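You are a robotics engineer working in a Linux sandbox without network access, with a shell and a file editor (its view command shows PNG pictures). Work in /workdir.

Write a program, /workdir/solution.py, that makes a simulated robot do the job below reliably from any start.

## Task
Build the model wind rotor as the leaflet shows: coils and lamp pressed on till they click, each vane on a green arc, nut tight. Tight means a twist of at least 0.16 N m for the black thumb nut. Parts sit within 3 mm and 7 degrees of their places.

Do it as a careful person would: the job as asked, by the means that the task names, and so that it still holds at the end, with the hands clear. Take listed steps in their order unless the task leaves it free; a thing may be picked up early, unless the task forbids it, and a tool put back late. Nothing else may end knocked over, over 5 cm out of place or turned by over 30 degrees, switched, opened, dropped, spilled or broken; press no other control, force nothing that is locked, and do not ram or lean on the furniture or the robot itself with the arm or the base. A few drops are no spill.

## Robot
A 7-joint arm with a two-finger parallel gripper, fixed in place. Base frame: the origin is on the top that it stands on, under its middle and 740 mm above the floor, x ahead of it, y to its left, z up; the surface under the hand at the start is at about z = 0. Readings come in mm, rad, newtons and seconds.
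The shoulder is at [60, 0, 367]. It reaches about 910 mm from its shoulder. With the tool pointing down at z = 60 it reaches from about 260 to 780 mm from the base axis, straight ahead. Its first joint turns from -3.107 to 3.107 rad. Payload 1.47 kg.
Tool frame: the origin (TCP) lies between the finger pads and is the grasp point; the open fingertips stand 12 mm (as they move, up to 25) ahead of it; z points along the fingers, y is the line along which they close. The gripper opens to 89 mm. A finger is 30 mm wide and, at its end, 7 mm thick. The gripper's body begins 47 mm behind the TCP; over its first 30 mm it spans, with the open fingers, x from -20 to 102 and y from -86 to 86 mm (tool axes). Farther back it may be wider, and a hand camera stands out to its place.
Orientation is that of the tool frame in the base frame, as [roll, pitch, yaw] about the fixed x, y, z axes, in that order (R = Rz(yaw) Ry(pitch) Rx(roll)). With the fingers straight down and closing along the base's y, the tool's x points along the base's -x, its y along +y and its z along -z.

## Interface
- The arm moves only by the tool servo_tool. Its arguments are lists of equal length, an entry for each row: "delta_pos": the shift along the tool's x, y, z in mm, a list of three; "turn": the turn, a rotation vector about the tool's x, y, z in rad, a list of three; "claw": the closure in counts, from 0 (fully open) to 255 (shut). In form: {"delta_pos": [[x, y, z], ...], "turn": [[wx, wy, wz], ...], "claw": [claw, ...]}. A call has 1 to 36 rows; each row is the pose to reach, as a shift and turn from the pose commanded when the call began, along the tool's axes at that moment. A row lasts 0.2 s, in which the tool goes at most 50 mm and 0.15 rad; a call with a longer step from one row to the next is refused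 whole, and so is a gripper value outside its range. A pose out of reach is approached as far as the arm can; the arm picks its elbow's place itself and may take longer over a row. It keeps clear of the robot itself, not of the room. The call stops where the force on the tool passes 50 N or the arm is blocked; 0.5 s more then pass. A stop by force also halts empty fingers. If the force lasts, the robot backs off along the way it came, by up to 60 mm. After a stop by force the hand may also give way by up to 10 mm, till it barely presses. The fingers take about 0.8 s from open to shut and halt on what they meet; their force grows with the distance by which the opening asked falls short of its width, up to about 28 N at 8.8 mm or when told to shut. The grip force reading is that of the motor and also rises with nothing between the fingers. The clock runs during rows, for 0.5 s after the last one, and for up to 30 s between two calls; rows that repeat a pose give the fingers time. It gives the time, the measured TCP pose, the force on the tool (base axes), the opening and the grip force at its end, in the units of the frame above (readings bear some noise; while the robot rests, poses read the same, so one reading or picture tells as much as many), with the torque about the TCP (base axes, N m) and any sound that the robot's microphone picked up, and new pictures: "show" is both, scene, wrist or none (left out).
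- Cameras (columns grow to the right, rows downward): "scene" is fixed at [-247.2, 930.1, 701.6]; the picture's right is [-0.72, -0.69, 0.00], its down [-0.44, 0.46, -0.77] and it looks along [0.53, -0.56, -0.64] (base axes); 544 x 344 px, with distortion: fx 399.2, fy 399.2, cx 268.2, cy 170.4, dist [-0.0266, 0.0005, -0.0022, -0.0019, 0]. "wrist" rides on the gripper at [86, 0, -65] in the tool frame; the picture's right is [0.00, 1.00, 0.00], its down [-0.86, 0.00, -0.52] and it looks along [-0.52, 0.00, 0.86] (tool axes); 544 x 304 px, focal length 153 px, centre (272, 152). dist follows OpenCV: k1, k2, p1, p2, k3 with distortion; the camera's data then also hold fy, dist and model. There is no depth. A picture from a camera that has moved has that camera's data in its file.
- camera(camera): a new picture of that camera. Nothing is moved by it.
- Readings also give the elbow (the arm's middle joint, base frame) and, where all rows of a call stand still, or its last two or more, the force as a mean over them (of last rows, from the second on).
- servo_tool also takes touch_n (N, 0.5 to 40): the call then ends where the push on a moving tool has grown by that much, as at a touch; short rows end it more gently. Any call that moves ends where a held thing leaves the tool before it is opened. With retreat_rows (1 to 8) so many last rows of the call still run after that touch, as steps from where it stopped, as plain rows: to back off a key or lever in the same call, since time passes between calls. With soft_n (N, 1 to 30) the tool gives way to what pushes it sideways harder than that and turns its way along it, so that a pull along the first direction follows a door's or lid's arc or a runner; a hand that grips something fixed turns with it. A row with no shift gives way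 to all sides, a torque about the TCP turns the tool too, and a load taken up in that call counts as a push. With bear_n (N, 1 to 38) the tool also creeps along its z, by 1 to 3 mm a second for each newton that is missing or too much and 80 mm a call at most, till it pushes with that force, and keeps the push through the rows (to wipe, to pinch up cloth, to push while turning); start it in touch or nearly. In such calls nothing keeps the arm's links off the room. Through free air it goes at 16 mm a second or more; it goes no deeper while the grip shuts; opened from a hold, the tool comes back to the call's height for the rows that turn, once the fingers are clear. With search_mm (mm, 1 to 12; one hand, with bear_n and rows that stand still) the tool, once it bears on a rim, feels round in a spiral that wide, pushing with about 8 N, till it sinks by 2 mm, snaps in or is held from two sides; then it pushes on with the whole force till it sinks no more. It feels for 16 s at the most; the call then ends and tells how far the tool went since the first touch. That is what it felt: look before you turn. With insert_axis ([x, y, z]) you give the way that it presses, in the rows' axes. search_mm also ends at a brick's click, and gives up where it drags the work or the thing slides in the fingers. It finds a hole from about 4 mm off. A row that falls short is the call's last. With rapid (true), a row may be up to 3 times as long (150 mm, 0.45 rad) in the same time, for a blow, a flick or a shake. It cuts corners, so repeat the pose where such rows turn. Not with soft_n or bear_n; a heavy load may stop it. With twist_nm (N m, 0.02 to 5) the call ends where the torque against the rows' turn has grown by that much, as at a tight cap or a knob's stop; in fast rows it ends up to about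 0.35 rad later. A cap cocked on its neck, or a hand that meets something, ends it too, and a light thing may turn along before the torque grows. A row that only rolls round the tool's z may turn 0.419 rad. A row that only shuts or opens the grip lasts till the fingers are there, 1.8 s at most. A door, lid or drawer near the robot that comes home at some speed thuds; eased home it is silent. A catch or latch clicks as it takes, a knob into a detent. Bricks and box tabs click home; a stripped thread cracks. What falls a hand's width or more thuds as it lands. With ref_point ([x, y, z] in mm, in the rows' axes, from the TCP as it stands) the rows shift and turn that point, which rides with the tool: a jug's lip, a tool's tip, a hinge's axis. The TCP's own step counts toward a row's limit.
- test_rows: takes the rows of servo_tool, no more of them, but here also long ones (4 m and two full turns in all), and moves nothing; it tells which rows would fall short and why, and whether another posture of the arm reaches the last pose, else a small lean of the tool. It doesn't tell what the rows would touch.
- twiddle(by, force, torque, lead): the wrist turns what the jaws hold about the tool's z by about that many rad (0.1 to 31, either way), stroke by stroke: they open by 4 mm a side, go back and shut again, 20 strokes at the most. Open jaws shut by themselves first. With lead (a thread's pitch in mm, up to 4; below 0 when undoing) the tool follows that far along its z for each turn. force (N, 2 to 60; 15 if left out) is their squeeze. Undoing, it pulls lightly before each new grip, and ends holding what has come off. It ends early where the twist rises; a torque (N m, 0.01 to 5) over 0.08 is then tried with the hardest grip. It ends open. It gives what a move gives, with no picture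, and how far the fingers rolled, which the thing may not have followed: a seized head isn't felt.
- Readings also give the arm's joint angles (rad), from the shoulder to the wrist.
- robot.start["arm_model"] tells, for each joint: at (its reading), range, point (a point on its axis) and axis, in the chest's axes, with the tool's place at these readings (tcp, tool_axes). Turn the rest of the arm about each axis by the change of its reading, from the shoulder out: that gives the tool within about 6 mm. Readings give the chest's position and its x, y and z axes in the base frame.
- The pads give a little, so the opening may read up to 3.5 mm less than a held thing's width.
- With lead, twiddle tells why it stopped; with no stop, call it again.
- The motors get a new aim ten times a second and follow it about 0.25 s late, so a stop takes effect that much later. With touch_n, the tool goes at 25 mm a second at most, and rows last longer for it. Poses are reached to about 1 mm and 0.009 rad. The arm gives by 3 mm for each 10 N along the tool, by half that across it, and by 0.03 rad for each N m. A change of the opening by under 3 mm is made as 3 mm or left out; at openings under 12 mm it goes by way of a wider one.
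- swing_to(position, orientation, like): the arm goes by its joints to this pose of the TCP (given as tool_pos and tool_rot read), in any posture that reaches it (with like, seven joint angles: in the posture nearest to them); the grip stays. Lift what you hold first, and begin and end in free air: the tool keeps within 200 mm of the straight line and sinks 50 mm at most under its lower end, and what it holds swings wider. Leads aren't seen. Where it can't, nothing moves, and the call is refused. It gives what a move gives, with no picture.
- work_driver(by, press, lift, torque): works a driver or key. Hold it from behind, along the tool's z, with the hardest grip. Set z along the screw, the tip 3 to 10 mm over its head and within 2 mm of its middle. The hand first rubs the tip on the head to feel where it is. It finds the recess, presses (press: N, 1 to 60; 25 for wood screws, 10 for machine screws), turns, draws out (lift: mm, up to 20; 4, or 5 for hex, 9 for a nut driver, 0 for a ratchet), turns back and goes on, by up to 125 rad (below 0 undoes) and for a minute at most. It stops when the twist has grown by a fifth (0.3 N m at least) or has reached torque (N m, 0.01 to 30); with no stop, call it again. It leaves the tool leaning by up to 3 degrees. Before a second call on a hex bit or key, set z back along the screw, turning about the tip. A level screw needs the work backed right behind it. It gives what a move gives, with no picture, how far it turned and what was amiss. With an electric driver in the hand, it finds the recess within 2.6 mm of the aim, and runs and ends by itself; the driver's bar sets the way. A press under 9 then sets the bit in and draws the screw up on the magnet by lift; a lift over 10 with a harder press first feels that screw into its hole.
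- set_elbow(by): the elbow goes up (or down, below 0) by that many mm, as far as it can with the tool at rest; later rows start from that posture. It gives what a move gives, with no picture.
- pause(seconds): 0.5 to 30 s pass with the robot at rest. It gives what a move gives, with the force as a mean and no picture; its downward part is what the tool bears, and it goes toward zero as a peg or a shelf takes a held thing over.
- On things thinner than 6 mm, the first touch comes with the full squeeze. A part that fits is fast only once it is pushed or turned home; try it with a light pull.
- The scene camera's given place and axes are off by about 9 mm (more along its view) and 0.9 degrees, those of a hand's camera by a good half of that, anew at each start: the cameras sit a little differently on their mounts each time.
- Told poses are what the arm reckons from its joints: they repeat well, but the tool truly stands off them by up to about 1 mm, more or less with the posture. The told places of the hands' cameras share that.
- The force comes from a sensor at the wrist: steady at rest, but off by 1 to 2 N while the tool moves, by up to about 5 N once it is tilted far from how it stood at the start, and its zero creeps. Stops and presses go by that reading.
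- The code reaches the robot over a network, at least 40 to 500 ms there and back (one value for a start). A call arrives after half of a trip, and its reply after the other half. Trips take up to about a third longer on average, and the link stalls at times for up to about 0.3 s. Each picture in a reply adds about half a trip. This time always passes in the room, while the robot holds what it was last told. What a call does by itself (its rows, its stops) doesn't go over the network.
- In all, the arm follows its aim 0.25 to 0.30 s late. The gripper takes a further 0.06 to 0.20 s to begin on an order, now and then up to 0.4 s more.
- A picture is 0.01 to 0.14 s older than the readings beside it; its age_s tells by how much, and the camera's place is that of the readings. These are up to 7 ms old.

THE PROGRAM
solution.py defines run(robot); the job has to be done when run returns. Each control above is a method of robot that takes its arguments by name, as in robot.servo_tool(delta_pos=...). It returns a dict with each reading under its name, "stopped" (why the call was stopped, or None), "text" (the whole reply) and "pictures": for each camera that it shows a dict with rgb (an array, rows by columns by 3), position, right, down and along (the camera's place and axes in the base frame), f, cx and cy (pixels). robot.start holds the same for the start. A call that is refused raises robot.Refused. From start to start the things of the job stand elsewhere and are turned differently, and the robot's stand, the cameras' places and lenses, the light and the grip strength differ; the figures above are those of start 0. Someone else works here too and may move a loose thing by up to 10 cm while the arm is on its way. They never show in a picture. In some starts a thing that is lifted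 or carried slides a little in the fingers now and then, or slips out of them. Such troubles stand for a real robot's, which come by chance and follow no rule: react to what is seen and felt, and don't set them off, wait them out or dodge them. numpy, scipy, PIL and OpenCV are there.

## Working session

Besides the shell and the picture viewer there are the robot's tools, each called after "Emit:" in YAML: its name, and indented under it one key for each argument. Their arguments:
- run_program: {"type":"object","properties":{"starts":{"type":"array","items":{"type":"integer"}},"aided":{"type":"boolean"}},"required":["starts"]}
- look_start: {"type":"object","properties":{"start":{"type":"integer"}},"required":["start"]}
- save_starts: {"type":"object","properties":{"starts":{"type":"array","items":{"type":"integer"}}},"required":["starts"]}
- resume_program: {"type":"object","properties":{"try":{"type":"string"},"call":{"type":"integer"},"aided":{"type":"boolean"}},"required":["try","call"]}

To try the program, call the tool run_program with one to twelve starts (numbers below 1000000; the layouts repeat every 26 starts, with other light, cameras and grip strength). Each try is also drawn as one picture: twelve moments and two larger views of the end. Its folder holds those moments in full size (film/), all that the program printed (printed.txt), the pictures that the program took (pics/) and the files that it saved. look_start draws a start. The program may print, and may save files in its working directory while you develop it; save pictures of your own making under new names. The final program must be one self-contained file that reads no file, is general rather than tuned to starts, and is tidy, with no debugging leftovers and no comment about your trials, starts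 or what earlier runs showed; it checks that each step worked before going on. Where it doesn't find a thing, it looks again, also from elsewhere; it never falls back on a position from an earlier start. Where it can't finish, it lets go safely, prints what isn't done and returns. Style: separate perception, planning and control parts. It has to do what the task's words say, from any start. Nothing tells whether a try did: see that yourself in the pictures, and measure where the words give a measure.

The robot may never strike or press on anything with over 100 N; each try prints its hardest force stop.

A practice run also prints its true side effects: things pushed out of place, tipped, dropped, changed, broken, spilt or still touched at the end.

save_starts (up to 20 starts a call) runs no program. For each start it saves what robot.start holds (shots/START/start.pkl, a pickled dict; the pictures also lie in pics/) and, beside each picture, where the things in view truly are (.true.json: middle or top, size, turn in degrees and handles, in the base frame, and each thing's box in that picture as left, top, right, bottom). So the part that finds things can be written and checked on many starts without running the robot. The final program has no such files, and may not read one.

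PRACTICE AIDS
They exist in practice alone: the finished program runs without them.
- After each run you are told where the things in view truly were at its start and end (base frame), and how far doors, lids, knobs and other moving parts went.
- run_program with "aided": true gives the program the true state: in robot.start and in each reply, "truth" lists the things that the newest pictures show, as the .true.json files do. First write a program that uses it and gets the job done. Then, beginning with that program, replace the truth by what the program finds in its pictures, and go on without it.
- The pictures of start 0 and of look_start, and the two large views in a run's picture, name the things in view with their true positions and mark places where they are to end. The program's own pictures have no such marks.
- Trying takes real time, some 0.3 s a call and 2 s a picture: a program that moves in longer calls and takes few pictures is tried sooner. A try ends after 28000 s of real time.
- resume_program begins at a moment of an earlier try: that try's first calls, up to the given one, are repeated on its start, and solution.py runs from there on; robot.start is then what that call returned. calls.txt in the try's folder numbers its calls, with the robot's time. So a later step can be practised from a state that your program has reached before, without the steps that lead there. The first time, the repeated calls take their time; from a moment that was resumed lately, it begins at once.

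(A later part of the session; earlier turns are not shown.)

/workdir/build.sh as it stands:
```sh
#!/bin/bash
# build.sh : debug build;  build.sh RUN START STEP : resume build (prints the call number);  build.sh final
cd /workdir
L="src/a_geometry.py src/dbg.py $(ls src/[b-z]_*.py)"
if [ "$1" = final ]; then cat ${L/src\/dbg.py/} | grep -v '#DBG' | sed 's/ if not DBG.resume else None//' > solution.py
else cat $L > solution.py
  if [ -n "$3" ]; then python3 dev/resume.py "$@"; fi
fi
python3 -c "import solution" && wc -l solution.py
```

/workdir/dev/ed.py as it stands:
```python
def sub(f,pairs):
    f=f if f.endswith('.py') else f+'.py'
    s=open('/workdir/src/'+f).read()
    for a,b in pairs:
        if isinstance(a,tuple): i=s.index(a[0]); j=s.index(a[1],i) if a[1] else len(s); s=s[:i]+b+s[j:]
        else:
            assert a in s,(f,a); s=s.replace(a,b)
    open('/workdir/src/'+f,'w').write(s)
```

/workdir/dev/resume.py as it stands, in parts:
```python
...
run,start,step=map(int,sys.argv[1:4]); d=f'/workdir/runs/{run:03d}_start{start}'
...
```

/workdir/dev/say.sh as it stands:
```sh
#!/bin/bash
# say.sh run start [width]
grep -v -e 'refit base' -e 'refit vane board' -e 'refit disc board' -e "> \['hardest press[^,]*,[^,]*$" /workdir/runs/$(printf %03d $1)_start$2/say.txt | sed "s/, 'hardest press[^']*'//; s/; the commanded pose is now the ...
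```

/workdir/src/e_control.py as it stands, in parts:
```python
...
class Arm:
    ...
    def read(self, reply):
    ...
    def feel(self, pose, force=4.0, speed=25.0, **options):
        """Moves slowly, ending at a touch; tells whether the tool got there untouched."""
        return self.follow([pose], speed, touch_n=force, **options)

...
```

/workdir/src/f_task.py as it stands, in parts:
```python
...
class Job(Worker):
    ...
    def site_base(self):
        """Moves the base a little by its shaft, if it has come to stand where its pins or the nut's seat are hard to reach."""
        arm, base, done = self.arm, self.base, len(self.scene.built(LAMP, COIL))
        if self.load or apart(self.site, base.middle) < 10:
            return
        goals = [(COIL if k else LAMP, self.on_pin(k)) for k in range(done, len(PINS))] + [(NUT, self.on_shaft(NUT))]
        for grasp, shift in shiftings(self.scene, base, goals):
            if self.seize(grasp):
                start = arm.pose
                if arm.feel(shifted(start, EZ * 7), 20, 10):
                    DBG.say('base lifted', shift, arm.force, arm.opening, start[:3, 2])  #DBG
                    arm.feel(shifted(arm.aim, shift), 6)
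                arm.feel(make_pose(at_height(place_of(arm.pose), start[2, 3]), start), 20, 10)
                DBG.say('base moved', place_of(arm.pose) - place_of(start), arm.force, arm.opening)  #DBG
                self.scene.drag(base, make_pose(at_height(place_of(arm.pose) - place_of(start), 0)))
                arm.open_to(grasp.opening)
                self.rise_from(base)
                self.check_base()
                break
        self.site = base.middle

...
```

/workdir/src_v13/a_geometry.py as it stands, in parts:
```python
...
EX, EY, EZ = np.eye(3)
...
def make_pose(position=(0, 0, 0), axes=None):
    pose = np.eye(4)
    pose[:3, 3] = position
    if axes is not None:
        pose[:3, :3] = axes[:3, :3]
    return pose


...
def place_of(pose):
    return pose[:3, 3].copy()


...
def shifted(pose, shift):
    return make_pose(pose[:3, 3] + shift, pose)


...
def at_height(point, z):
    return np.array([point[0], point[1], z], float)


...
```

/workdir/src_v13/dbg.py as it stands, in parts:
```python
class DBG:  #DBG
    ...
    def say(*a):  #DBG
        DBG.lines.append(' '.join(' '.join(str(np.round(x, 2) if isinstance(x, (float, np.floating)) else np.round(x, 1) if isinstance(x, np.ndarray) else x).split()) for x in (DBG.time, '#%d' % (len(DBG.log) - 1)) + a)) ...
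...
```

Emit:
resume_program:
  try: "040_start215"
  call: 144
  aided: true

```text
start 215: the program ran to its end; ended at 2280 s after 1101 calls; force stops 0; side effects: none; picture: runs/041_start215/film.png
truly, at the start (base frame, mm): rotor base middle [300.0, 86.0, 92.0], turned -109.0 degrees; brass bearing middle [265.0, 485.0, 17.0], turned -90.0 degrees; black magnet disc middle [273.0, -286.0, 20.0], turned -96.0 degrees; white rotor plate middle [212.0, -155.0, 15.0], turned -96.0 degrees; green rotor plate middle [363.0, -172.0, 15.0], turned -96.0 degrees; spacer tube middle [396.0, -353.0, 41.0], turned 158.0 degrees; red collar middle [265.0, 425.0, 11.0], turned -90.0 degrees; rotor vane middle [318.0, 508.0, 18.0], turned -58.0 degrees; rotor vane middle [411.0, 268.0, 13.0], turned 85.0 degrees; rotor vane middle [472.0, 533.0, 15.0], turned 53.0 degrees; rotor vane middle [274.0, 244.0, 15.0], turned -124.0 degrees; copper coil middle [209.0, 496.0, 15.0], turned 144.0 degrees; copper coil middle [121.0, 535.0, 9.0], turned 148.0 degrees; copper coil middle [200.0, 365.0, 15.0], turned 90.0 degrees; copper coil middle [67.0, 365.0, 9.0], turned -69.0 degrees; yellow signal lamp middle [441.0, 105.0, 10.0], turned 43.0 degrees
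truly, at the end (base frame, mm): rotor base middle [280.0, 67.0, 92.0], turned -112.0 degrees; white rotor plate middle [279.0, 66.0, 60.0], turned -68.0 degrees; green rotor plate middle [280.0, 66.0, 151.0], turned -69.0 degrees; red collar middle [280.0, 67.0, 165.0], turned -87.0 degrees; rotor vane middle [320.0, 87.0, 100.0], turned 21.0 degrees; rotor vane middle [258.0, 107.0, 100.0], turned 111.0 degrees; rotor vane middle [238.0, 44.0, 100.0], turned 22.0 degrees; copper coil middle [265.0, 101.0, 31.0], turned 107.0 degrees; yellow signal lamp middle [199.0, 13.0, 39.0], turned -18.0 degrees; black thumb nut middle [280.0, 67.0, 178.0], turned -19.0 degrees; leaflet middle [585.0, 90.0, 133.0], turned -90.0 degrees; vane board middle [315.0, 395.0, 7.0], turned -90.0 degrees
Setback: a part slipped out of the fingers
The rotor is built.
```

```bash
cd /workdir && head -30 runs/041_start215/say.txt | cut -c1-220; grep -E 'SETBACK|=====' runs/041_start215/say.txt | cut -c1-100
```

```text
299.4 #-1 ===== -1 survey
330.3 #10 stock [ 3.6 -3. 5.9 -0. -0. 0. ] [('whi', [74, 10, 5]), ('mag', [54, 5, 4]), ('van', [79, 78, 69, 61]), ('lam', [58]), ('lam', [58, 1, 0, 0, 0, 0, 0, 0]), ('coi', [65, 63, 62, 60, 53, 8, 8, 6, 4, 2, 2, 1]), ('c
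377.8 #14 calibrated [ 2.8 -3.3 5.5] [-0.3 -0.5 0. ] [78.7 81.5 79.8 74.3] [74, 74, 74, 15, 74, 74, 74, 74, 74]
412.7 #17 base [236.2 67.6 0. ] -112.75 0.8 ERR[ 0.2 -0.4 0.5] yaw 0.3 tilt 0
423.4 #19 refit disc board 0.84 0.85 [-0. 0.1 -0. ] -0.0 
423.4 #19 inspect spacer tube -> spacer tube 0.58 [ 395.4 -354.1 41.5] [-0. 0.1 0. ] level ERR[-0.6 -1.1 0.5] tilt 0
423.4 #19 ===== 0 clear
456.6 #20 pre 0.79 ERR[ 0.9 -0.3 0.5] yaw -0.0 tilt 0 [ 0.3 -0.6 0. 2.8 0.1 1.3 0.1] cost 0.5 0.5
466.9 #20 gripped 7.4 [ 0.1 -0. -0.2] [-1.3 3.3 0.5]
468.6 #20 base lifted [44. 0. 0.] [ -0.8 1.3 -15. ] 7.4 [-0.3 -0. -0.9]
472.9 #20 base moved [43.4 0. 0.6] [ -0.2 1. -13.7] 7.4
486.9 #22 refit base 0.7 0.82 [ 0.2 -0.5 0. ] 0.42 ERR[ 0.4 -0.8 0.5] yaw 0.4 tilt 0
486.9 #22 ===== 1 lamp
499.4 #24 inspect lamp -> lamp 0.63 [441.4 104.9 10.7] [ 0.5 0.3 -0.2]  ERR[ 0.4 -0.1 0.7] tilt 94
507.7 #25 pre 0.57 ERR[ 0.4 -0.3 1.6] tilt 94 [ 0.7 0.6 -0. 2.2 -1. 1. 2.4] cost 1.28 1.03
515.8 #25 gripped 18.7 [ 1.4 0.4 -1. ] [-0.8 1.1 1.6]
527.5 #26 load [33, 50, 0, 0] [ 0. 0. -2.] [ 0. 0. -0.] ERR[ 1.1 -0.8 -0.6] tilt 2
527.5 #26 refit base 0.41 0.69 [-0.6 -0.2 -0. ] -0.17 ERR[-0.1 -1. 0.5] yaw 0.2 tilt 0
532.9 #26 sink 4.5 False [-0.1 -0.2 9.8] [-0.9 0.6 0. ]
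553.4 #26 > ['the tool went since the first touch: [0.8, -2.5, -0.1]']
553.4 #26 search [ 2.3 -1.8 0.6] [ 0.9 -2.4 8. ]
571.1 #28 track base 0.44 0.81 [-0.8 -1.4 0. ] ERR[-0.4 -0.2 0.5] yaw -0.1 tilt 0
571.1 #28 refit base 0.83 0.83 [ 0. -0. 0.] 0.01 ERR[-0.4 -0.2 0.5] yaw -0.1 tilt 0
571.1 #28 refit base 0.83 0.83 [ 0. -0. 0.] 0.01 ERR[-0.4 -0.2 0.5] yaw -0.1 tilt 0
586.2 #28 > ['heard: snap']
586.2 #28 press [-0.2 -0.3 -1.1] [-0.2 0.1 0.5] -0.84 0.0
587.3 #28 unloaded [-0.3 0.6 0. ] [0.1 0. 0.4] 0.0
589.5 #28 ===== 2 coil
603.4 #30 inspect coil -> coil 0.8 [ 67.2 364.3 9. ] [ 0.6 -0.1 -0. ] level ERR[ 0.2 -0.7 -0. ] tilt 0
612.0 #32 refit vane board 0.53 0.84 [ 1.3 0.2 -0. ] -0.05 
299.4 #-1 ===== -1 survey
423.4 #19 ===== 0 clear
486.9 #22 ===== 1 lamp
589.5 #28 ===== 2 coil
627.6 #33 SETBACK a part slipped out of the fingers
741.8 #44 ===== 3 coil
828.9 #48 ===== 4 coil
924.9 #54 ===== 5 coil
1024.2 #60 ===== 6 bearing
1108.6 #66 ===== 7 magnet disc
1185.5 #72 ===== 8 white plate
1249.1 #78 ===== 9 spacer tube
1330.4 #84 ===== 10 vane
1452.9 #94 ===== 11 vane
1579.2 #104 ===== 12 vane
1761.8 #120 ===== 13 vane
1921.9 #134 ===== 14 green plate
1992.4 #140 ===== 15 collar
2051.5 #146 ===== 16 thumb nut
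2276.0 #150 ===== 17 end
2279.5 #150 ===== 17 end
```

View /workdir/runs/041_start215/film.png

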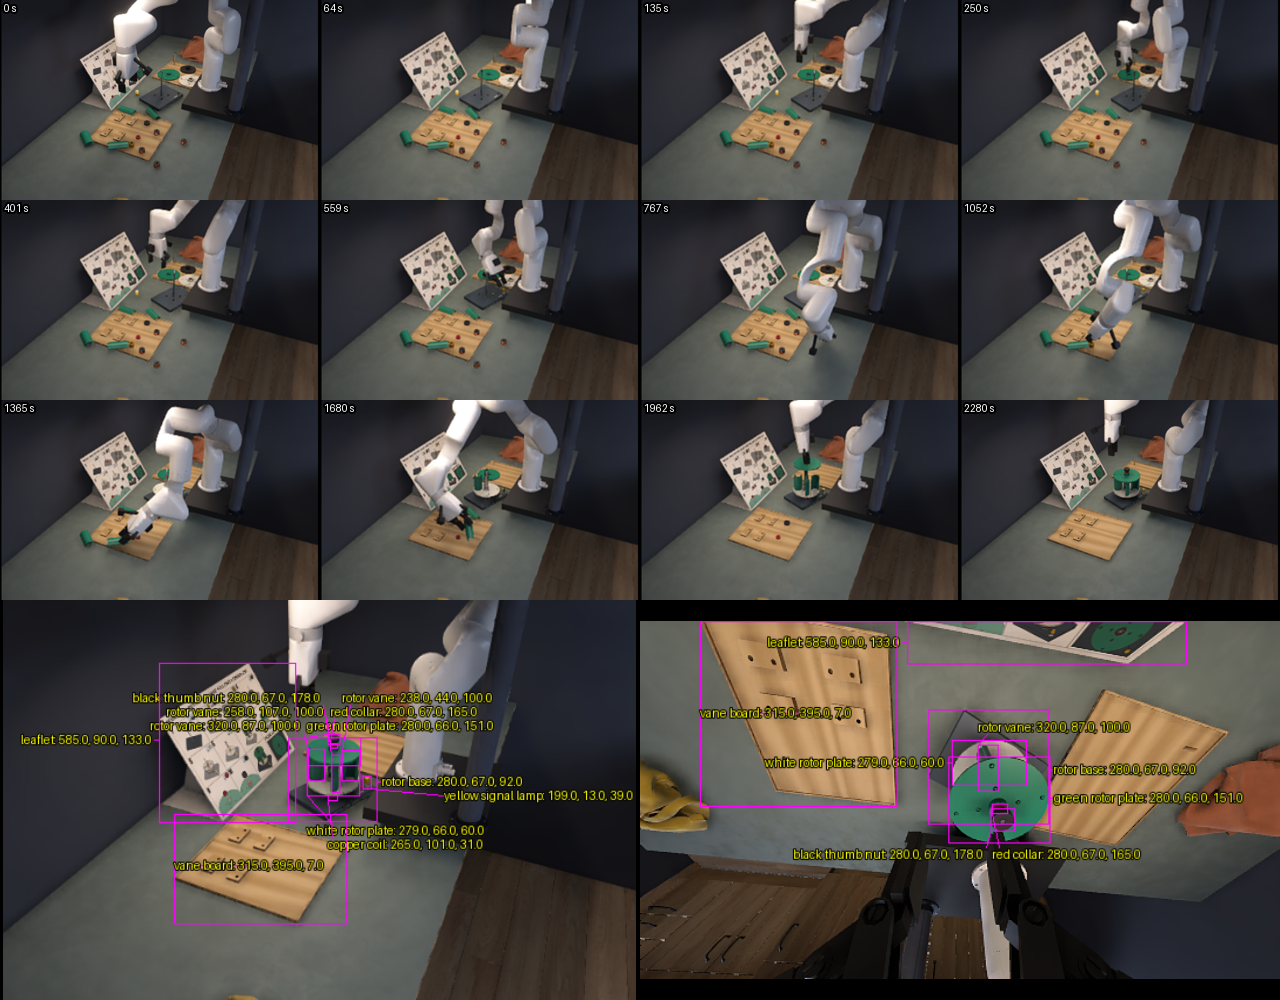

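```bash
cd /workdir && awk '$2>464 && $2<480' runs/041_start215/calls.txt | cut -c1-250; head -3 runs/041_start215/calls.txt; ls runs/041_start215 | head
```

```text
219 465.4 s servo_tool
220 466.9 s servo_tool
221 468.6 s servo_tool
222 471.2 s servo_tool
223 472.9 s servo_tool
224 474.2 s servo_tool
225 476.1 s servo_tool
226 477.4 s servo_tool
1 0.2 s camera
2 2.1 s swing_to
3 4.8 s swing_to
calls.txt
film
film.png
log.pkl
pics
points.pkl
printed.txt
say.txt
solution.py
```

```bash
cd /workdir && cat > /tmp/e.py <<'E'
exec(open('/workdir/dev/ed.py').read())
sub('f_task.py',[('''                if arm.feel(shifted(start, EZ * 7), 20, 10):
                    DBG.say('base lifted', shift, arm.force, arm.opening, start[:3, 2])  #DBG
                    arm.feel(shifted(arm.aim, shift), 6)
                arm.feel(make_pose(at_height(place_of(arm.pose), start[2, 3]), start), 20, 10)
''','''                arm.feel(shifted(start, EZ * 7), 18, 10)
                DBG.say('base lifted', shift, arm.force, arm.opening, start[:3, 2])  #DBG
                arm.feel(shifted(arm.aim, shift), 6)
                arm.feel(make_pose(at_height(place_of(arm.pose), start[2, 3] - 2), start), 12, 10)
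''')])
E
python3 /tmp/e.py; ./build.sh
cp -r src src_v14; T=300 OMP_NUM_THREADS=1 timeout 400 python3 dev/mock.py 4 13
```

```text
2702 solution.py
13 cpu 52 sim 1121 calls 612 pics 134 noroute 1 The rotor is built. | 
4 cpu 58 sim 1079 calls 586 pics 134 noroute 0 The rotor is built. | 
```

Emit:
run_program:
  starts: [166,167,168,169,170,171,172,173]
  aided: false

```text
start 166: the program ran to its end; ended at 2249 s after 1354 calls; force stops 0; side effects: none; picture: runs/042_start166/film.png
truly, at the start (base frame, mm): rotor base middle [273.0, 132.0, 92.0], turned -86.0 degrees; brass bearing middle [274.0, 559.0, 17.0], turned -16.0 degrees; black magnet disc middle [287.0, -227.0, 20.0], turned -89.0 degrees; white rotor plate middle [209.0, -105.0, 15.0], turned -89.0 degrees; green rotor plate middle [361.0, -103.0, 15.0], turned -89.0 degrees; spacer tube middle [427.0, -250.0, 41.0], turned 142.0 degrees; red collar middle [263.0, 496.0, 11.0], turned 166.0 degrees; rotor vane middle [393.0, 601.0, 17.0], turned 32.0 degrees; rotor vane middle [422.0, 336.0, 18.0], turned 90.0 degrees; rotor vane middle [374.0, 433.0, 20.0], turned -150.0 degrees; rotor vane middle [353.0, 299.0, 15.0], turned -108.0 degrees; copper coil middle [227.0, 559.0, 15.0], turned -2.0 degrees; copper coil middle [96.0, 476.0, 9.0], turned -55.0 degrees; copper coil middle [204.0, 405.0, 15.0], turned -91.0 degrees; copper coil middle [62.0, 343.0, 9.0], turned -55.0 degrees; yellow signal lamp middle [235.0, 266.0, 10.0], turned -118.0 degrees
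truly, at the end (base frame, mm): rotor base middle [273.0, 132.0, 92.0], turned -86.0 degrees; white rotor plate middle [272.0, 132.0, 60.0], turned -59.0 degrees; green rotor plate middle [273.0, 132.0, 151.0], turned -59.0 degrees; red collar middle [273.0, 132.0, 165.0], turned 128.0 degrees; rotor vane middle [236.0, 104.0, 100.0], turned -148.0 degrees; rotor vane middle [309.0, 160.0, 100.0], turned -149.0 degrees; rotor vane middle [244.0, 168.0, 100.0], turned -58.0 degrees; yellow signal lamp middle [223.0, 49.0, 39.0], turned -51.0 degrees; black thumb nut middle [273.0, 132.0, 178.0], turned 141.0 degrees; leaflet middle [585.0, 140.0, 133.0], turned -90.0 degrees; disc board middle [286.0, -159.0, 13.0], turned -89.0 degrees; vane board middle [315.0, 446.0, 7.0], turned -90.0 degrees
Setback: the vane doesn't sit in its place
Setback: a part slipped out of the fingers
Setback: the vane's pins didn't find their holes
The rotor is built.

start 167: the program ran to its end; ended at 1570 s after 1058 calls; force stops 0; side effects: none; picture: runs/042_start167/film.png
truly, at the start (base frame, mm): rotor base middle [313.0, -180.0, 92.0], turned -153.0 degrees; brass bearing middle [530.0, 155.0, 17.0], turned -135.0 degrees; black magnet disc middle [17.0, -417.0, 20.0], turned -130.0 degrees; white rotor plate middle [38.0, -274.0, 15.0], turned -130.0 degrees; green rotor plate middle [154.0, -371.0, 15.0], turned -130.0 degrees; red collar middle [488.0, 113.0, 11.0], turned -135.0 degrees; rotor vane middle [597.0, -83.0, 15.0], turned 150.0 degrees; rotor vane middle [413.0, 7.0, 18.0], turned 103.0 degrees; rotor vane middle [665.0, 119.0, 15.0], turned -93.0 degrees; rotor vane middle [496.0, -149.0, 17.0], turned 155.0 degrees; copper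 coil middle [418.0, 101.0, 15.0], turned 159.0 degrees; copper coil middle [394.0, 245.0, 9.0], turned 34.0 degrees; copper coil middle [341.0, 86.0, 15.0], turned -21.0 degrees; copper coil middle [319.0, 25.0, 9.0], turned -157.0 degrees; yellow signal lamp middle [420.0, -75.0, 10.0], turned -143.0 degrees; black thumb nut middle [496.0, 61.0, 14.0], turned 113.0 degrees
truly, at the end (base frame, mm): rotor base middle [313.0, -180.0, 92.0], turned -153.0 degrees; white rotor plate middle [313.0, -181.0, 60.0], turned -34.0 degrees; green rotor plate middle [313.0, -180.0, 151.0], turned -124.0 degrees; red collar middle [312.0, -180.0, 165.0], turned 78.0 degrees; rotor vane middle [272.0, -159.0, 100.0], turned 146.0 degrees; rotor vane middle [291.0, -221.0, 100.0], turned -124.0 degrees; rotor vane middle [334.0, -140.0, 100.0], turned -124.0 degrees; rotor vane middle [354.0, -203.0, 100.0], turned 146.0 degrees; copper coil middle [324.0, -145.0, 31.0], turned -174.0 degrees; yellow signal lamp middle [216.0, -167.0, 39.0], turned -38.0 degrees; black thumb nut middle [313.0, -180.0, 178.0], turned 156.0 degrees; leaflet middle [477.0, -350.0, 133.0], turned -135.0 degrees; disc board middle [60.0, -365.0, 13.0], turned -130.0 degrees
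The rotor is built.

start 168: the program ran to its end; ended at 1671 s after 1048 calls; force stops 0; side effects: none; picture: runs/042_start168/film.png
truly, at the start (base frame, mm): rotor base middle [346.0, 132.0, 92.0], turned -84.0 degrees; brass bearing middle [265.0, 535.0, 17.0], turned -90.0 degrees; black magnet disc middle [293.0, -271.0, 20.0], turned -82.0 degrees; white rotor plate middle [201.0, -160.0, 15.0], turned -82.0 degrees; green rotor plate middle [351.0, -139.0, 15.0], turned -82.0 degrees; spacer tube middle [385.0, -287.0, 41.0], turned -161.0 degrees; red collar middle [265.0, 475.0, 11.0], turned -90.0 degrees; rotor vane middle [493.0, 399.0, 17.0], turned 71.0 degrees; rotor vane middle [331.0, 298.0, 18.0], turned -20.0 degrees; rotor vane middle [466.0, 552.0, 15.0], turned -170.0 degrees; rotor vane middle [232.0, 183.0, 10.0], turned 172.0 degrees; copper coil middle [56.0, 457.0, 9.0], turned -3.0 degrees; copper coil middle [110.0, 484.0, 9.0], turned 155.0 degrees; copper coil middle [177.0, 344.0, 15.0], turned -88.0 degrees; copper coil middle [53.0, 357.0, 9.0], turned 69.0 degrees; yellow signal lamp middle [338.0, 430.0, 17.0], turned -79.0 degrees
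truly, at the end (base frame, mm): rotor base middle [346.0, 132.0, 92.0], turned -84.0 degrees; white rotor plate middle [346.0, 132.0, 60.0], turned -70.0 degrees; green rotor plate middle [346.0, 132.0, 151.0], turned -70.0 degrees; red collar middle [345.0, 132.0, 165.0], turned -100.0 degrees; rotor vane middle [388.0, 152.0, 100.0], turned -160.0 degrees; rotor vane middle [326.0, 174.0, 100.0], turned -70.0 degrees; rotor vane middle [304.0, 112.0, 100.0], turned 20.0 degrees; yellow signal lamp middle [299.0, 47.0, 39.0], turned -24.0 degrees; black thumb nut middle [346.0, 132.0, 178.0], turned -6.0 degrees; leaflet middle [589.0, 122.0, 133.0], turned -90.0 degrees; disc board middle [284.0, -204.0, 13.0], turned -82.0 degrees
The rotor is built.

start 169: the program ran to its end; ended at 1669 s after 1030 calls; force stops 0; side effects: none; picture: runs/042_start169/film.png
truly, at the start (base frame, mm): rotor base middle [306.0, 75.0, 92.0], turned 171.0 degrees; brass bearing middle [271.0, 524.0, 17.0], turned -159.0 degrees; black magnet disc middle [315.0, -233.0, 20.0], turned -90.0 degrees; white rotor plate middle [239.0, -110.0, 15.0], turned -90.0 degrees; green rotor plate middle [391.0, -110.0, 15.0], turned -90.0 degrees; spacer tube middle [431.0, -309.0, 35.0], turned 179.0 degrees; red collar middle [265.0, 475.0, 11.0], turned -90.0 degrees; rotor vane middle [475.0, 450.0, 15.0], turned 162.0 degrees; rotor vane middle [278.0, 414.0, 16.0], turned -104.0 degrees; rotor vane middle [417.0, 559.0, 18.0], turned -83.0 degrees; rotor vane middle [438.0, 225.0, 10.0], turned 12.0 degrees; copper coil middle [69.0, 451.0, 9.0], turned -48.0 degrees; copper coil middle [8.0, 476.0, 9.0], turned 17.0 degrees; copper coil middle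 [196.0, 294.0, 9.0], turned 169.0 degrees; copper coil middle [98.0, 335.0, 9.0], turned 175.0 degrees; yellow signal lamp middle [438.0, 334.0, 16.0], turned -163.0 degrees
truly, at the end (base frame, mm): rotor base middle [306.0, 75.0, 92.0], turned 171.0 degrees; white rotor plate middle [306.0, 75.0, 60.0], turned -87.0 degrees; green rotor plate middle [306.0, 75.0, 151.0], turned -87.0 degrees; spacer tube middle [306.0, 75.0, 106.0], turned -117.0 degrees; red collar middle [306.0, 75.0, 165.0], turned -85.0 degrees; rotor vane middle [260.0, 68.0, 100.0], turned 4.0 degrees; rotor vane middle [299.0, 121.0, 100.0], turned -87.0 degrees; rotor vane middle [352.0, 82.0, 100.0], turned -177.0 degrees; yellow signal lamp middle [235.0, 142.0, 39.0], turned 48.0 degrees; black thumb nut middle [306.0, 75.0, 178.0], turned -63.0 degrees; leaflet middle [585.0, 140.0, 133.0], turned -90.0 degrees; disc board middle [315.0, -165.0, 13.0], turned -90.0 degrees; vane board middle [315.0, 445.0, 7.0], turned -90.0 degrees
The rotor is built.

start 170: the program ran to its end; ended at 2053 s after 1294 calls; force stops 0; side effects: none; picture: runs/042_start170/film.png
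truly, at the start (base frame, mm): rotor base middle [359.0, 80.0, 92.0], turned -73.0 degrees; brass bearing middle [278.0, 514.0, 17.0], turned 168.0 degrees; black magnet disc middle [278.0, -277.0, 20.0], turned -98.0 degrees; white rotor plate middle [219.0, -145.0, 15.0], turned -98.0 degrees; green rotor plate middle [370.0, -165.0, 15.0], turned -98.0 degrees; spacer tube middle [405.0, -308.0, 41.0], turned 150.0 degrees; red collar middle [272.0, 439.0, 11.0], turned 155.0 degrees; rotor vane middle [430.0, 527.0, 20.0], turned 49.0 degrees; rotor vane middle [426.0, 235.0, 17.0], turned -2.0 degrees; rotor vane middle [357.0, 399.0, 16.0], turned -73.0 degrees; rotor vane middle [314.0, 283.0, 19.0], turned 26.0 degrees; copper coil middle [88.0, 499.0, 9.0], turned 118.0 degrees; copper coil middle [111.0, 432.0, 9.0], turned -42.0 degrees; copper coil middle [74.0, 294.0, 9.0], turned -133.0 degrees; copper coil middle [98.0, 348.0, 9.0], turned 60.0 degrees; black thumb nut middle [437.0, 388.0, 14.0], turned -76.0 degrees
truly, at the end (base frame, mm): rotor base middle [359.0, 80.0, 92.0], turned -73.0 degrees; white rotor plate middle [360.0, 80.0, 60.0], turned -75.0 degrees; green rotor plate middle [359.0, 80.0, 151.0], turned -75.0 degrees; red collar middle [359.0, 80.0, 165.0], turned 110.0 degrees; rotor vane middle [403.0, 97.0, 100.0], turned -165.0 degrees; rotor vane middle [343.0, 123.0, 100.0], turned -74.0 degrees; rotor vane middle [317.0, 63.0, 100.0], turned 16.0 degrees; yellow signal lamp middle [330.0, -12.0, 39.0], turned -17.0 degrees; black thumb nut middle [359.0, 80.0, 178.0], turned -30.0 degrees; leaflet middle [593.0, 120.0, 133.0], turned -91.0 degrees; disc board middle [287.0, -210.0, 13.0], turned -98.0 degrees
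Setback: a part was not where it had been
Setback: a part slipped out of the fingers
Setback: a part slipped out of the fingers
Setback: a part slipped out of the fingers
The rotor is built.

start 171: the program ran to its end; ended at 1741 s after 1032 calls; force stops 0; side effects: none; picture: runs/042_start171/film.png
truly, at the start (base frame, mm): rotor base middle [298.0, 208.0, 92.0], turned 18.0 degrees; brass bearing middle [265.0, 585.0, 17.0], turned -90.0 degrees; black magnet disc middle [297.0, -191.0, 20.0], turned -90.0 degrees; white rotor plate middle [222.0, -68.0, 15.0], turned -90.0 degrees; green rotor plate middle [374.0, -69.0, 15.0], turned -90.0 degrees; spacer tube middle [402.0, -245.0, 41.0], turned -6.0 degrees; red collar middle [265.0, 525.0, 11.0], turned -90.0 degrees; rotor vane middle [478.0, 568.0, 15.0], turned -160.0 degrees; rotor vane middle [361.0, 367.0, 20.0], turned -58.0 degrees; rotor vane middle [337.0, 602.0, 16.0], turned 86.0 degrees; rotor vane middle [386.0, 521.0, 20.0], turned 149.0 degrees; copper coil middle [220.0, 610.0, 15.0], turned 41.0 degrees; copper coil middle [32.0, 529.0, 9.0], turned 148.0 degrees; copper coil middle [96.0, 377.0, 9.0], turned 175.0 degrees; copper coil middle [178.0, 469.0, 15.0], turned 131.0 degrees; yellow signal lamp middle [311.0, 381.0, 16.0], turned -94.0 degrees
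truly, at the end (base frame, mm): rotor base middle [298.0, 208.0, 92.0], turned 18.0 degrees; white rotor plate middle [297.0, 208.0, 60.0], turned -60.0 degrees; green rotor plate middle [297.0, 208.0, 151.0], turned -60.0 degrees; rotor vane middle [260.0, 181.0, 100.0], turned 30.0 degrees; rotor vane middle [335.0, 235.0, 100.0], turned 30.0 degrees; rotor vane middle [270.0, 245.0, 100.0], turned 121.0 degrees; yellow signal lamp middle [391.0, 180.0, 39.0], turned 104.0 degrees; black thumb nut middle [298.0, 208.0, 178.0], turned 27.0 degrees; leaflet middle [588.0, 198.0, 133.0], turned -91.0 degrees; disc board middle [298.0, -123.0, 13.0], turned -90.0 degrees
The rotor is built.

start 172: the program ran to its end; ended at 1825 s after 1100 calls; force stops 0; side effects: none; picture: runs/042_start172/film.png
truly, at the start (base frame, mm): rotor base middle [257.0, 56.0, 92.0], turned 157.0 degrees; brass bearing middle [215.0, 435.0, 17.0], turned -90.0 degrees; black magnet disc middle [230.0, -335.0, 20.0], turned -87.0 degrees; white rotor plate middle [147.0, -217.0, 15.0], turned -87.0 degrees; green rotor plate middle [299.0, -208.0, 15.0], turned -87.0 degrees; spacer tube middle [395.0, -319.0, 35.0], turned -35.0 degrees; red collar middle [215.0, 375.0, 11.0], turned -90.0 degrees; rotor vane middle [357.0, 470.0, 18.0], turned 107.0 degrees; rotor vane middle [250.0, 210.0, 13.0], turned -87.0 degrees; rotor vane middle [413.0, 329.0, 20.0], turned -152.0 degrees; rotor vane middle [335.0, 360.0, 20.0], turned 124.0 degrees; copper coil middle [20.0, 367.0, 9.0], turned 77.0 degrees; copper coil middle [129.0, 449.0, 15.0], turned -20.0 degrees; copper coil middle [155.0, 253.0, 15.0], turned 152.0 degrees; copper coil middle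 [24.0, 255.0, 9.0], turned -15.0 degrees; yellow signal lamp middle [215.0, 255.0, 23.0], turned 90.0 degrees
truly, at the end (base frame, mm): rotor base middle [257.0, 56.0, 92.0], turned 157.0 degrees; white rotor plate middle [257.0, 56.0, 60.0], turned 19.0 degrees; green rotor plate middle [257.0, 56.0, 151.0], turned -70.0 degrees; red collar middle [257.0, 56.0, 165.0], turned -133.0 degrees; rotor vane middle [299.0, 76.0, 100.0], turned -160.0 degrees; rotor vane middle [215.0, 36.0, 100.0], turned 19.0 degrees; rotor vane middle [238.0, 97.0, 100.0], turned -70.0 degrees; yellow signal lamp middle [206.0, 138.0, 39.0], turned 22.0 degrees; black thumb nut middle [257.0, 56.0, 178.0], turned 158.0 degrees; leaflet middle [535.0, 40.0, 133.0], turned -90.0 degrees; vane board middle [264.0, 345.0, 7.0], turned -90.0 degrees
The rotor is built.

start 173: the program ran to its end; ended at 1650 s after 1083 calls; force stops 0; side effects: none; picture: runs/042_start173/film.png
truly, at the start (base frame, mm): rotor base middle [374.0, 81.0, 92.0], turned -89.0 degrees; brass bearing middle [265.0, 485.0, 17.0], turned -90.0 degrees; black magnet disc middle [300.0, -267.0, 20.0], turned -80.0 degrees; white rotor plate middle [205.0, -158.0, 15.0], turned -80.0 degrees; green rotor plate middle [354.0, -133.0, 15.0], turned -80.0 degrees; spacer tube middle [411.0, -266.0, 41.0], turned -80.0 degrees; red collar middle [265.0, 425.0, 11.0], turned -90.0 degrees; rotor vane middle [353.0, 514.0, 20.0], turned 48.0 degrees; rotor vane middle [388.0, 427.0, 17.0], turned 6.0 degrees; rotor vane middle [397.0, 560.0, 15.0], turned -47.0 degrees; rotor vane middle [277.0, 327.0, 16.0], turned 111.0 degrees; copper coil middle [56.0, 426.0, 9.0], turned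 33.0 degrees; copper coil middle [188.0, 458.0, 15.0], turned 14.0 degrees; copper coil middle [124.0, 302.0, 9.0], turned -161.0 degrees; copper coil middle [68.0, 326.0, 9.0], turned -124.0 degrees; yellow signal lamp middle [437.0, 219.0, 11.0], turned 85.0 degrees
truly, at the end (base frame, mm): rotor base middle [374.0, 81.0, 92.0], turned -89.0 degrees; white rotor plate middle [374.0, 80.0, 60.0], turned 30.0 degrees; green rotor plate middle [374.0, 81.0, 151.0], turned -61.0 degrees; red collar middle [374.0, 81.0, 165.0], turned -151.0 degrees; rotor vane middle [412.0, 107.0, 100.0], turned 29.0 degrees; rotor vane middle [336.0, 54.0, 100.0], turned 30.0 degrees; rotor vane middle [348.0, 118.0, 100.0], turned -60.0 degrees; rotor vane middle [401.0, 43.0, 100.0], turned -61.0 degrees; copper coil middle [347.0, 106.0, 31.0], turned 41.0 degrees; copper coil middle [400.0, 108.0, 31.0], turned 160.0 degrees; yellow signal lamp middle [321.0, 0.0, 39.0], turned 0.0 degrees; black thumb nut middle [374.0, 81.0, 178.0], turned -151.0 degrees; leaflet middle [585.0, 90.0, 133.0], turned -90.0 degrees; disc board middle [289.0, -200.0, 13.0], turned -80.0 degrees
Setback: the vane is no longer where it was
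The rotor is built.
```

```bash
cd /workdir; for s in 166 170 173; do echo "-- $s"; grep -E 'SETBACK|=====' runs/042_start$s/say.txt | cut -c1-90 | tr '\n' ';' | sed 's/===== //g'; echo; done; grep -B14 -A6 "doesn't sit" runs/042_start166/say.txt | cut -c1-200
```

```text
-- 166
0.0 #-1 -1 survey;134.8 #19 0 clear;134.8 #19 1 lamp;232.7 #25 2 coil;340.9 #35 3 coil;423.9 #39 4 coil;504.2 #43 5 coil;607.8 #49 6 bearing;674.6 #55 7 magnet disc;740.2 #61 8 white plate;807.1 #67 9 spacer tube;880.3 #73 10 vane;1113.3 #85 SETBACK the vane doesn't sit in its place;1236.9 #97 11 vane;1410.6 #112 12 vane;1493.7 #119 SETBACK a part slipped out of the fingers;1625.0 #131 13 vane;1868.6 #140 SETBACK the vane's pins didn't find their holes;1915.6 #145 14 green plate;1971.9 #151 15 collar;2032.4 #157 16 thumb nut;2246.1 #161 17 end;2248.9 #161 17 end;
-- 170
0.0 #-1 -1 survey;118.9 #19 0 clear;118.9 #19 1 lamp;140.2 #21 SETBACK a part was not where it had been;483.8 #63 2 coil;579.2 #73 3 coil;660.9 #77 4 coil;743.9 #85 5 coil;765.8 #86 SETBACK a part slipped out of the fingers;885.9 #97 6 bearing;963.2 #103 7 magnet disc;1019.1 #109 8 white plate;1074.1 #115 9 spacer tube;1139.4 #121 10 vane;1195.0 #127 11 vane;1312.2 #137 12 vane;1429.3 #147 13 vane;1502.3 #154 SETBACK a part slipped out of the fingers;1609.7 #164 SETBACK a part slipped out of the fingers;1716.3 #176 14 green plate;1772.7 #182 15 collar;1820.8 #188 16 thumb nut;2051.1 #192 17 end;2053.0 #192 17 end;
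-- 173
0.0 #-1 -1 survey;107.4 #19 0 clear;107.4 #19 1 lamp;194.0 #25 2 coil;280.4 #33 3 coil;366.8 #39 4 coil;455.2 #47 5 coil;533.8 #51 6 bearing;594.5 #57 7 magnet disc;671.5 #63 8 white plate;734.5 #69 9 spacer tube;790.6 #75 10 vane;831.7 #80 SETBACK the vane is no longer where it was;938.2 #92 11 vane;1046.9 #104 12 vane;1191.8 #118 13 vane;1292.0 #128 14 green plate;1347.1 #134 15 collar;1398.3 #140 16 thumb nut;1648.0 #148 17 end;1649.8 #148 17 end;
1061.0 #83 sink -2 False [-0.3 1.6 13.4] [ 0.3 -1.6 0.5]
1067.5 #83 sink -2 False [-3.2 -2.3 16.4] [ 1. -1.6 1.1]
1069.1 #83 sink -2 False [-3. -2.6 16.3] [ 1.1 -1.1 1.4]
1077.2 #83 sink -2 False [4.6 2.8 7.2] [ 0.3 -2. 1.9]
1078.9 #83 sink -2 False [5.2 3.1 7. ] [ 0.5 -1.8 3.6]
1084.8 #83 sink -2 False [-1.1 -2.4 14.4] [ 0.6 -1.5 2.4]
1086.5 #83 sink -2 False [-0.3 -2.4 14.1] [ 0.4 -1.7 2.1]
1093.1 #83 sink -2 False [-2. 0.4 14.3] [ 0. -2.1 1.5]
1094.7 #83 sink -2 False [-1.2 0.7 14.4] [ 0.2 -1.9 1.7]
1100.3 #83 sink -2 False [3.7 2.4 7.1] [ 0.4 -1.8 1.6]
1101.9 #83 sink -2 False [4.2 2.6 7.1] [ 0.4 -1.9 1.9]
1113.3 #85 refit base 0.6 0.61 [-0.1 -0.2 0. ] -0.14 
1113.3 #85 refit white plate 0.48 0.61 [-1. -0. 0.] -1.53 
1113.3 #85 review 0.0 [-0. 0.1 -0.6] -5.64  tilt 0.0
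1113.3 #85 SETBACK the vane doesn't sit in its place
1123.5 #87 refit disc board 0.67 0.74 [0.5 0.3 0. ] -0.02 
1123.5 #87 refit base 0.48 0.5 [-0.3 -0. 0. ] 0.09 
1123.5 #87 refit white plate 0.65 0.68 [-0.1 -0.4 0. ] -0.48 
1123.5 #87 round vane 2 0.0 [ 0. -0.6 0. ] 
1135.1 #89 refit vane board 0.81 0.84 [0. 0.3 0. ] -0.08 
1135.1 #89 inspect vane -> vane 0.83 [374.2 433.3 18.8] [ 0.6 -1.5 -0.7]  
```

```bash
cd /workdir && cat dev/f.sh; awk '$1>880 && $1<1240' runs/042_start166/say.txt | grep -v "sink -2" | cut -c1-200; echo; awk '$1>1625 && $1<1916' runs/042_start166/say.txt | cut -c1-170 | head -80
```

```text
#!/bin/bash
# f.sh run start t0 t1 [width]
/workdir/dev/say.sh $1 $2 ${5:-170} | awk -v a=$3 -v b=$4 '$1>=a && $1<=b' | grep -v -e "> \['stopped: touch" | awk '$3=="sink"{n++; last=$0; next} {if(n){print last " x" n; n=0} print} END{if(n)print last " x" n}'
880.3 #73 refit base 0.68 0.69 [0.1 0.1 0. ] -0.03 
880.3 #73 refit base 0.68 0.69 [0.1 0.1 0. ] -0.03 
880.3 #73 review 0.77 [0.1 0.4 1. ] -0.01  tilt 0.0
880.3 #73 ===== 10 vane
892.5 #75 refit vane board 0.69 0.7 [ 0.1 -0.2 0. ] 0.02 
892.5 #75 inspect vane -> vane 0.8 [392.8 600.8 17.3] [ 1.1 0.6 -1.4]  
903.4 #76 pre 0.86  [ 0.8 1. 0.1 1.4 0.9 0.8 -1.9] cost 0.23 0.19
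913.9 #76 gripped 43.5 [ 1.6 0.3 -1.9] [-0.6 -0.3 2.5]
925.7 #77 load [65, 65, 0, 0] [-0. 0. -0.] [-0. 0. -0.] 
925.7 #77 refit holes 0.59 0.61 [-0.6 0.4 -0. ] 0.01 
965.4 #80 refit vane board 0.74 0.79 [-0.2 0.3 0. ] 0.01 
965.4 #80 inspect vane -> vane 0.74 [344.9 384.6 57.3] [-0.5 -0.5 -0. ] level 
965.4 #80 round vane 2 0.88 [-1. -2.3 -2.3] 
965.4 #80 round vane 2 0.79 [-4.5 0.4 9.5] 
980.0 #81 pre 0.55  [0.9 0.2 0. 2.4 0.3 0.4 2.2] cost 0.0 0.0
987.4 #81 gripped 19.6 [-0.1 -0.3 -0.2] [0.1 0.7 0.2]
1000.0 #82 load [53, 53, 0, 0] [-0. 0. -0.] [ 0. -0. 0.] 
1000.0 #82 refit white plate 0.59 0.59 [0.2 0.5 0. ] -0.72 
1008.9 #83 hanging [ 3.5 0.1 -8. ] [ 0. -9.7 0.1] 
1113.3 #85 refit base 0.6 0.61 [-0.1 -0.2 0. ] -0.14 
1113.3 #85 refit white plate 0.48 0.61 [-1. -0. 0.] -1.53 
1113.3 #85 review 0.0 [-0. 0.1 -0.6] -5.64  tilt 0.0
1113.3 #85 SETBACK the vane doesn't sit in its place
1123.5 #87 refit disc board 0.67 0.74 [0.5 0.3 0. ] -0.02 
1123.5 #87 refit base 0.48 0.5 [-0.3 -0. 0. ] 0.09 
1123.5 #87 refit white plate 0.65 0.68 [-0.1 -0.4 0. ] -0.48 
1123.5 #87 round vane 2 0.0 [ 0. -0.6 0. ] 
1135.1 #89 refit vane board 0.81 0.84 [0. 0.3 0. ] -0.08 
1135.1 #89 inspect vane -> vane 0.83 [374.2 433.3 18.8] [ 0.6 -1.5 -0.7]  
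1151.3 #90 pre 0.79  [ 1.3 1. -0. 1.4 -0.7 1.4 2.8] cost 0.74 0.55
1158.8 #90 touched 0 [ 0.5 0.8 -0.1] [ 1.1 -1.6 1.9] [0.22, 0.23, 0.0]
1161.8 #90 gripped 42.8 [-0.1 -0.3 0.2] [ 0.7 -2. 3.9]
1173.7 #91 load [48, 48, 0, 0] [ 0. 0. -0.] [0. 0. 0.] 
1173.7 #91 refit holes 0.59 0.62 [-0.9 -0.5 0. ] 0.01 
1195.5 #93 refit vane board 0.79 0.81 [ 0.1 -0.2 0. ] 0.06 
1195.5 #93 inspect vane -> vane 0.62 [335.6 385.9 57.3] [ 0.8 0.3 -0. ] level 
1201.6 #94 pre 0.47  [ 1. 0.4 -0. 2. -0.1 0.9 -0.5] cost 0.0 0.0
1209.2 #94 gripped 19.6 [-0.6 0.1 -0.7] [ 0.3 -1. 0.7]
1220.1 #95 load [62, 62, 0, 0] [ 0. 0. -0.] [-0. -0. 0.] 
1220.1 #95 refit white plate 0.57 0.6 [0.7 0.6 0. ] -0.44 
1236.9 #97 refit base 0.65 0.68 [0.2 0.2 0. ] -0.02 
1236.9 #97 refit white plate 0.66 0.65 [-0. -0.2 0. ] 0.13 
1236.9 #97 review 0.54 [ 0.2 -0.4 -1.5] -0.08  tilt 0.0
1236.9 #97 ===== 11 vane

1639.0 #133 refit vane board 0.75 0.74 [0.1 0.1 0. ] -0.05 
1639.0 #133 inspect vane -> vane 0.75 [297.3 262.1 22.8] [-4.1 -7.8 5. ]  
1649.8 #134 pre 0.75  [ 1.3 0.8 -0. 1.9 -0.6 1.5 2.7] cost 0.29 0.19
1660.1 #134 gripped 43.5 [ 2.4 -0.5 -0.2] [ 1.7 -2.4 2.2]
1672.1 #135 load [49, 49, 0, 0] [ 0. 0. -0.] [ 0. -0. -0.] 
1672.1 #135 refit holes 0.53 0.55 [-1.6 0.2 0. ] 0.01 
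1679.7 #135 sink -2 False [ 0.2 0.6 -0.4] [ 0.7 -3.1 1.6]
1693.6 #137 refit vane board 0.88 0.88 [ 0. -0. 0.] 0.02 
1693.6 #137 inspect vane -> vane 0.61 [335.2 386.3 57.3] [ 0.3 0.9 -0. ] level 
1703.0 #138 pre 0.64  [ 1. 0.2 -0. 2.4 0.3 0.4 2.3] cost 0.45 0.45
1712.9 #138 gripped 19.6 [0.4 0.5 0.4] [ 0.2 0.3 -0.7]
1727.2 #139 load [17, 17, 0, 0] [ 0. 0. -0.] [-0. -0. 0.] 
1727.2 #139 refit white plate 0.7 0.75 [ 0.4 -0. 0. ] -0.4 
1733.1 #139 sink -2 False [-0.3 -0.2 7.4] [ 0.6 -1. 0.3]
1734.6 #139 sink -2 False [0.3 0.3 7.1] [ 0.7 -1.2 1.5]
1736.1 #140 hanging [-0. -0. -0.] [-0. 0. 0.] 
1742.5 #140 sink -2 False [-0.3 -0.2 6.9] [ 0.7 -1.1 1.6]
1744.1 #140 sink -2 False [-0.2 -0.2 6.8] [ 0.3 -1.3 1.5]
1750.8 #140 sink -2 False [1.4 1.1 6.7] [ 0.2 -1.1 1.8]
1752.4 #140 sink -2 False [1.5 1.2 6.6] [ 0.1 -1.1 1.9]
1759.2 #140 sink -2 False [ 0.1 -0.8 6.6] [ 0.6 -1. 1.6]
1760.5 #140 sink -2 False [ 0.1 -0.7 6.5] [ 0.6 -1. 1.6]
1766.1 #140 sink -2 False [2.8 2.1 6.9] [ 0.9 -0.9 1.5]
1767.6 #140 sink -2 False [2.7 1.6 6.6] [ 0.7 -0.5 1.3]
1772.5 #140 sink -2 False [-1.8 -1.4 6.6] [ 0.8 -1. 1. ]
1774.0 #140 sink -2 False [-2. -1.8 6.2] [ 0.5 -0.9 1.3]
1779.7 #140 sink -2 False [-2. 0.9 7. ] [ 0.4 -1.3 1.4]
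1781.2 #140 sink -2 False [-2. 1. 6.8] [ 0.1 -1.4 1.4]
1786.7 #140 sink -2 False [ 0.7 -0.9 6.7] [ 0.4 -1.1 1.7]
1788.2 #140 sink -2 False [ 0.7 -0.9 6.6] [ 0.4 -1.3 1.6]
1792.6 #140 sink -2 False [4.5 2.4 6.8] [ 1. -0.9 -0.3]
1794.8 #140 sink -2 False [4.6 2.6 2.4] [ 1. -0.8 0.3]
1798.8 #140 sink -2 False [-3. -2.1 7.7] [ 0.8 -1.1 0.3]
1800.7 #140 sink -2 False [-2.7 -1.8 6.3] [ 0.6 -1. 1.3]
1807.5 #140 sink -2 False [-0. 2.4 6.8] [ 0.4 -1.3 1.7]
1808.8 #140 sink -2 False [0.1 2.5 6.8] [ 0.3 -1. 1.7]
1813.5 #140 sink -2 False [ 2.3 -0.6 6.9] [ 0.6 -1. 1.6]
1815.0 #140 sink -2 False [ 2.3 -0.6 6.8] [ 0.4 -1.3 1.5]
1819.6 #140 sink -2 False [-2.2 0.7 6.9] [ 0.5 -1.1 1.4]
1821.0 #140 sink -2 False [-2.2 0.7 6.7] [ 0.3 -1.1 1.5]
1827.8 #140 sink -2 False [-1. -1.6 6.8] [ 0.3 -0.9 1.6]
1829.3 #140 sink -2 False [-1. -1.6 6.6] [ 0.4 -1.4 1.4]
1835.0 #140 sink -2 False [2.5 3.1 6.9] [ 0.6 -0.9 1.6]
1836.6 #140 sink -2 False [2.2 2.8 6.6] [ 0.7 -0.8 1.2]
1841.4 #140 sink -2 False [3.7 0.6 6.8] [ 0.6 -1. 1.2]
1842.9 #140 sink -2 False [3.5 0.3 6.5] [ 0.5 -0.9 1.2]
1847.8 #140 sink -2 False [-2.9 0. 6.6] [ 0.5 -1.3 1.4]
1849.3 #140 sink -2 False [-2.8 0.1 6.4] [ 0.1 -1.2 1.3]
1854.8 #140 sink -2 False [-1.9 -3.1 6.3] [ 0.5 -1.3 1.2]
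1856.3 #140 sink -2 False [-1.9 -2.9 6.1] [ 0.1 -1.3 1.2]
1860.8 #140 sink -2 False [0.3 0.6 7.1] [ 0.5 -1.2 1.6]
1862.3 #140 sink -2 False [0.2 0.6 6.8] [ 0.2 -1.2 1.4]
1867.0 #140 sink -2 False [-0.4 0.3 6.6] [ 0.5 -1.2 1.4]
1868.6 #140 sink -2 False [-0.3 0.3 6.6] [ 0.3 -1. 1.6]
1868.6 #140 SETBACK the vane's pins didn't find their holes
1875.9 #142 refit disc board 0.68 0.68 [0. 0.4 0. ] -0.02 
1875.9 #142 refit base 0.72 0.73 [0.4 0.2 0. ] -0.23 
1875.9 #142 refit white plate 0.55 0.62 [0.1 1. 0. ] 0.57 
1875.9 #142 aligned -1.2 
1875.9 #142 load [41, 47, 0, 0] [ 2.3 -0. 0. ] [-0. -4. 0.] 
1897.6 #143 load [20, 20, 0, 0] [ 0. 0. -0.] [-0. 0. -0.] 
1897.6 #143 refit white plate 0.71 0.73 [-0. -0.1 0. ] -0.18 
1904.5 #143 sink -2 False [-0.4 -0.2 0.7] [ 1.3 -1. 0.7]
1915.6 #145 refit base 0.64 0.63 [0. 0.1 0. ] 0.02 
1915.6 #145 refit white plate 0.53 0.78 [-1. 0.4 0. ] -0.12 
1915.6 #145 review 0.55 [-0.6 0. 0.4] 2.37  tilt 0.0
1915.6 #145 aligned -0.4 
1915.6 #145 ===== 14 green plate
```

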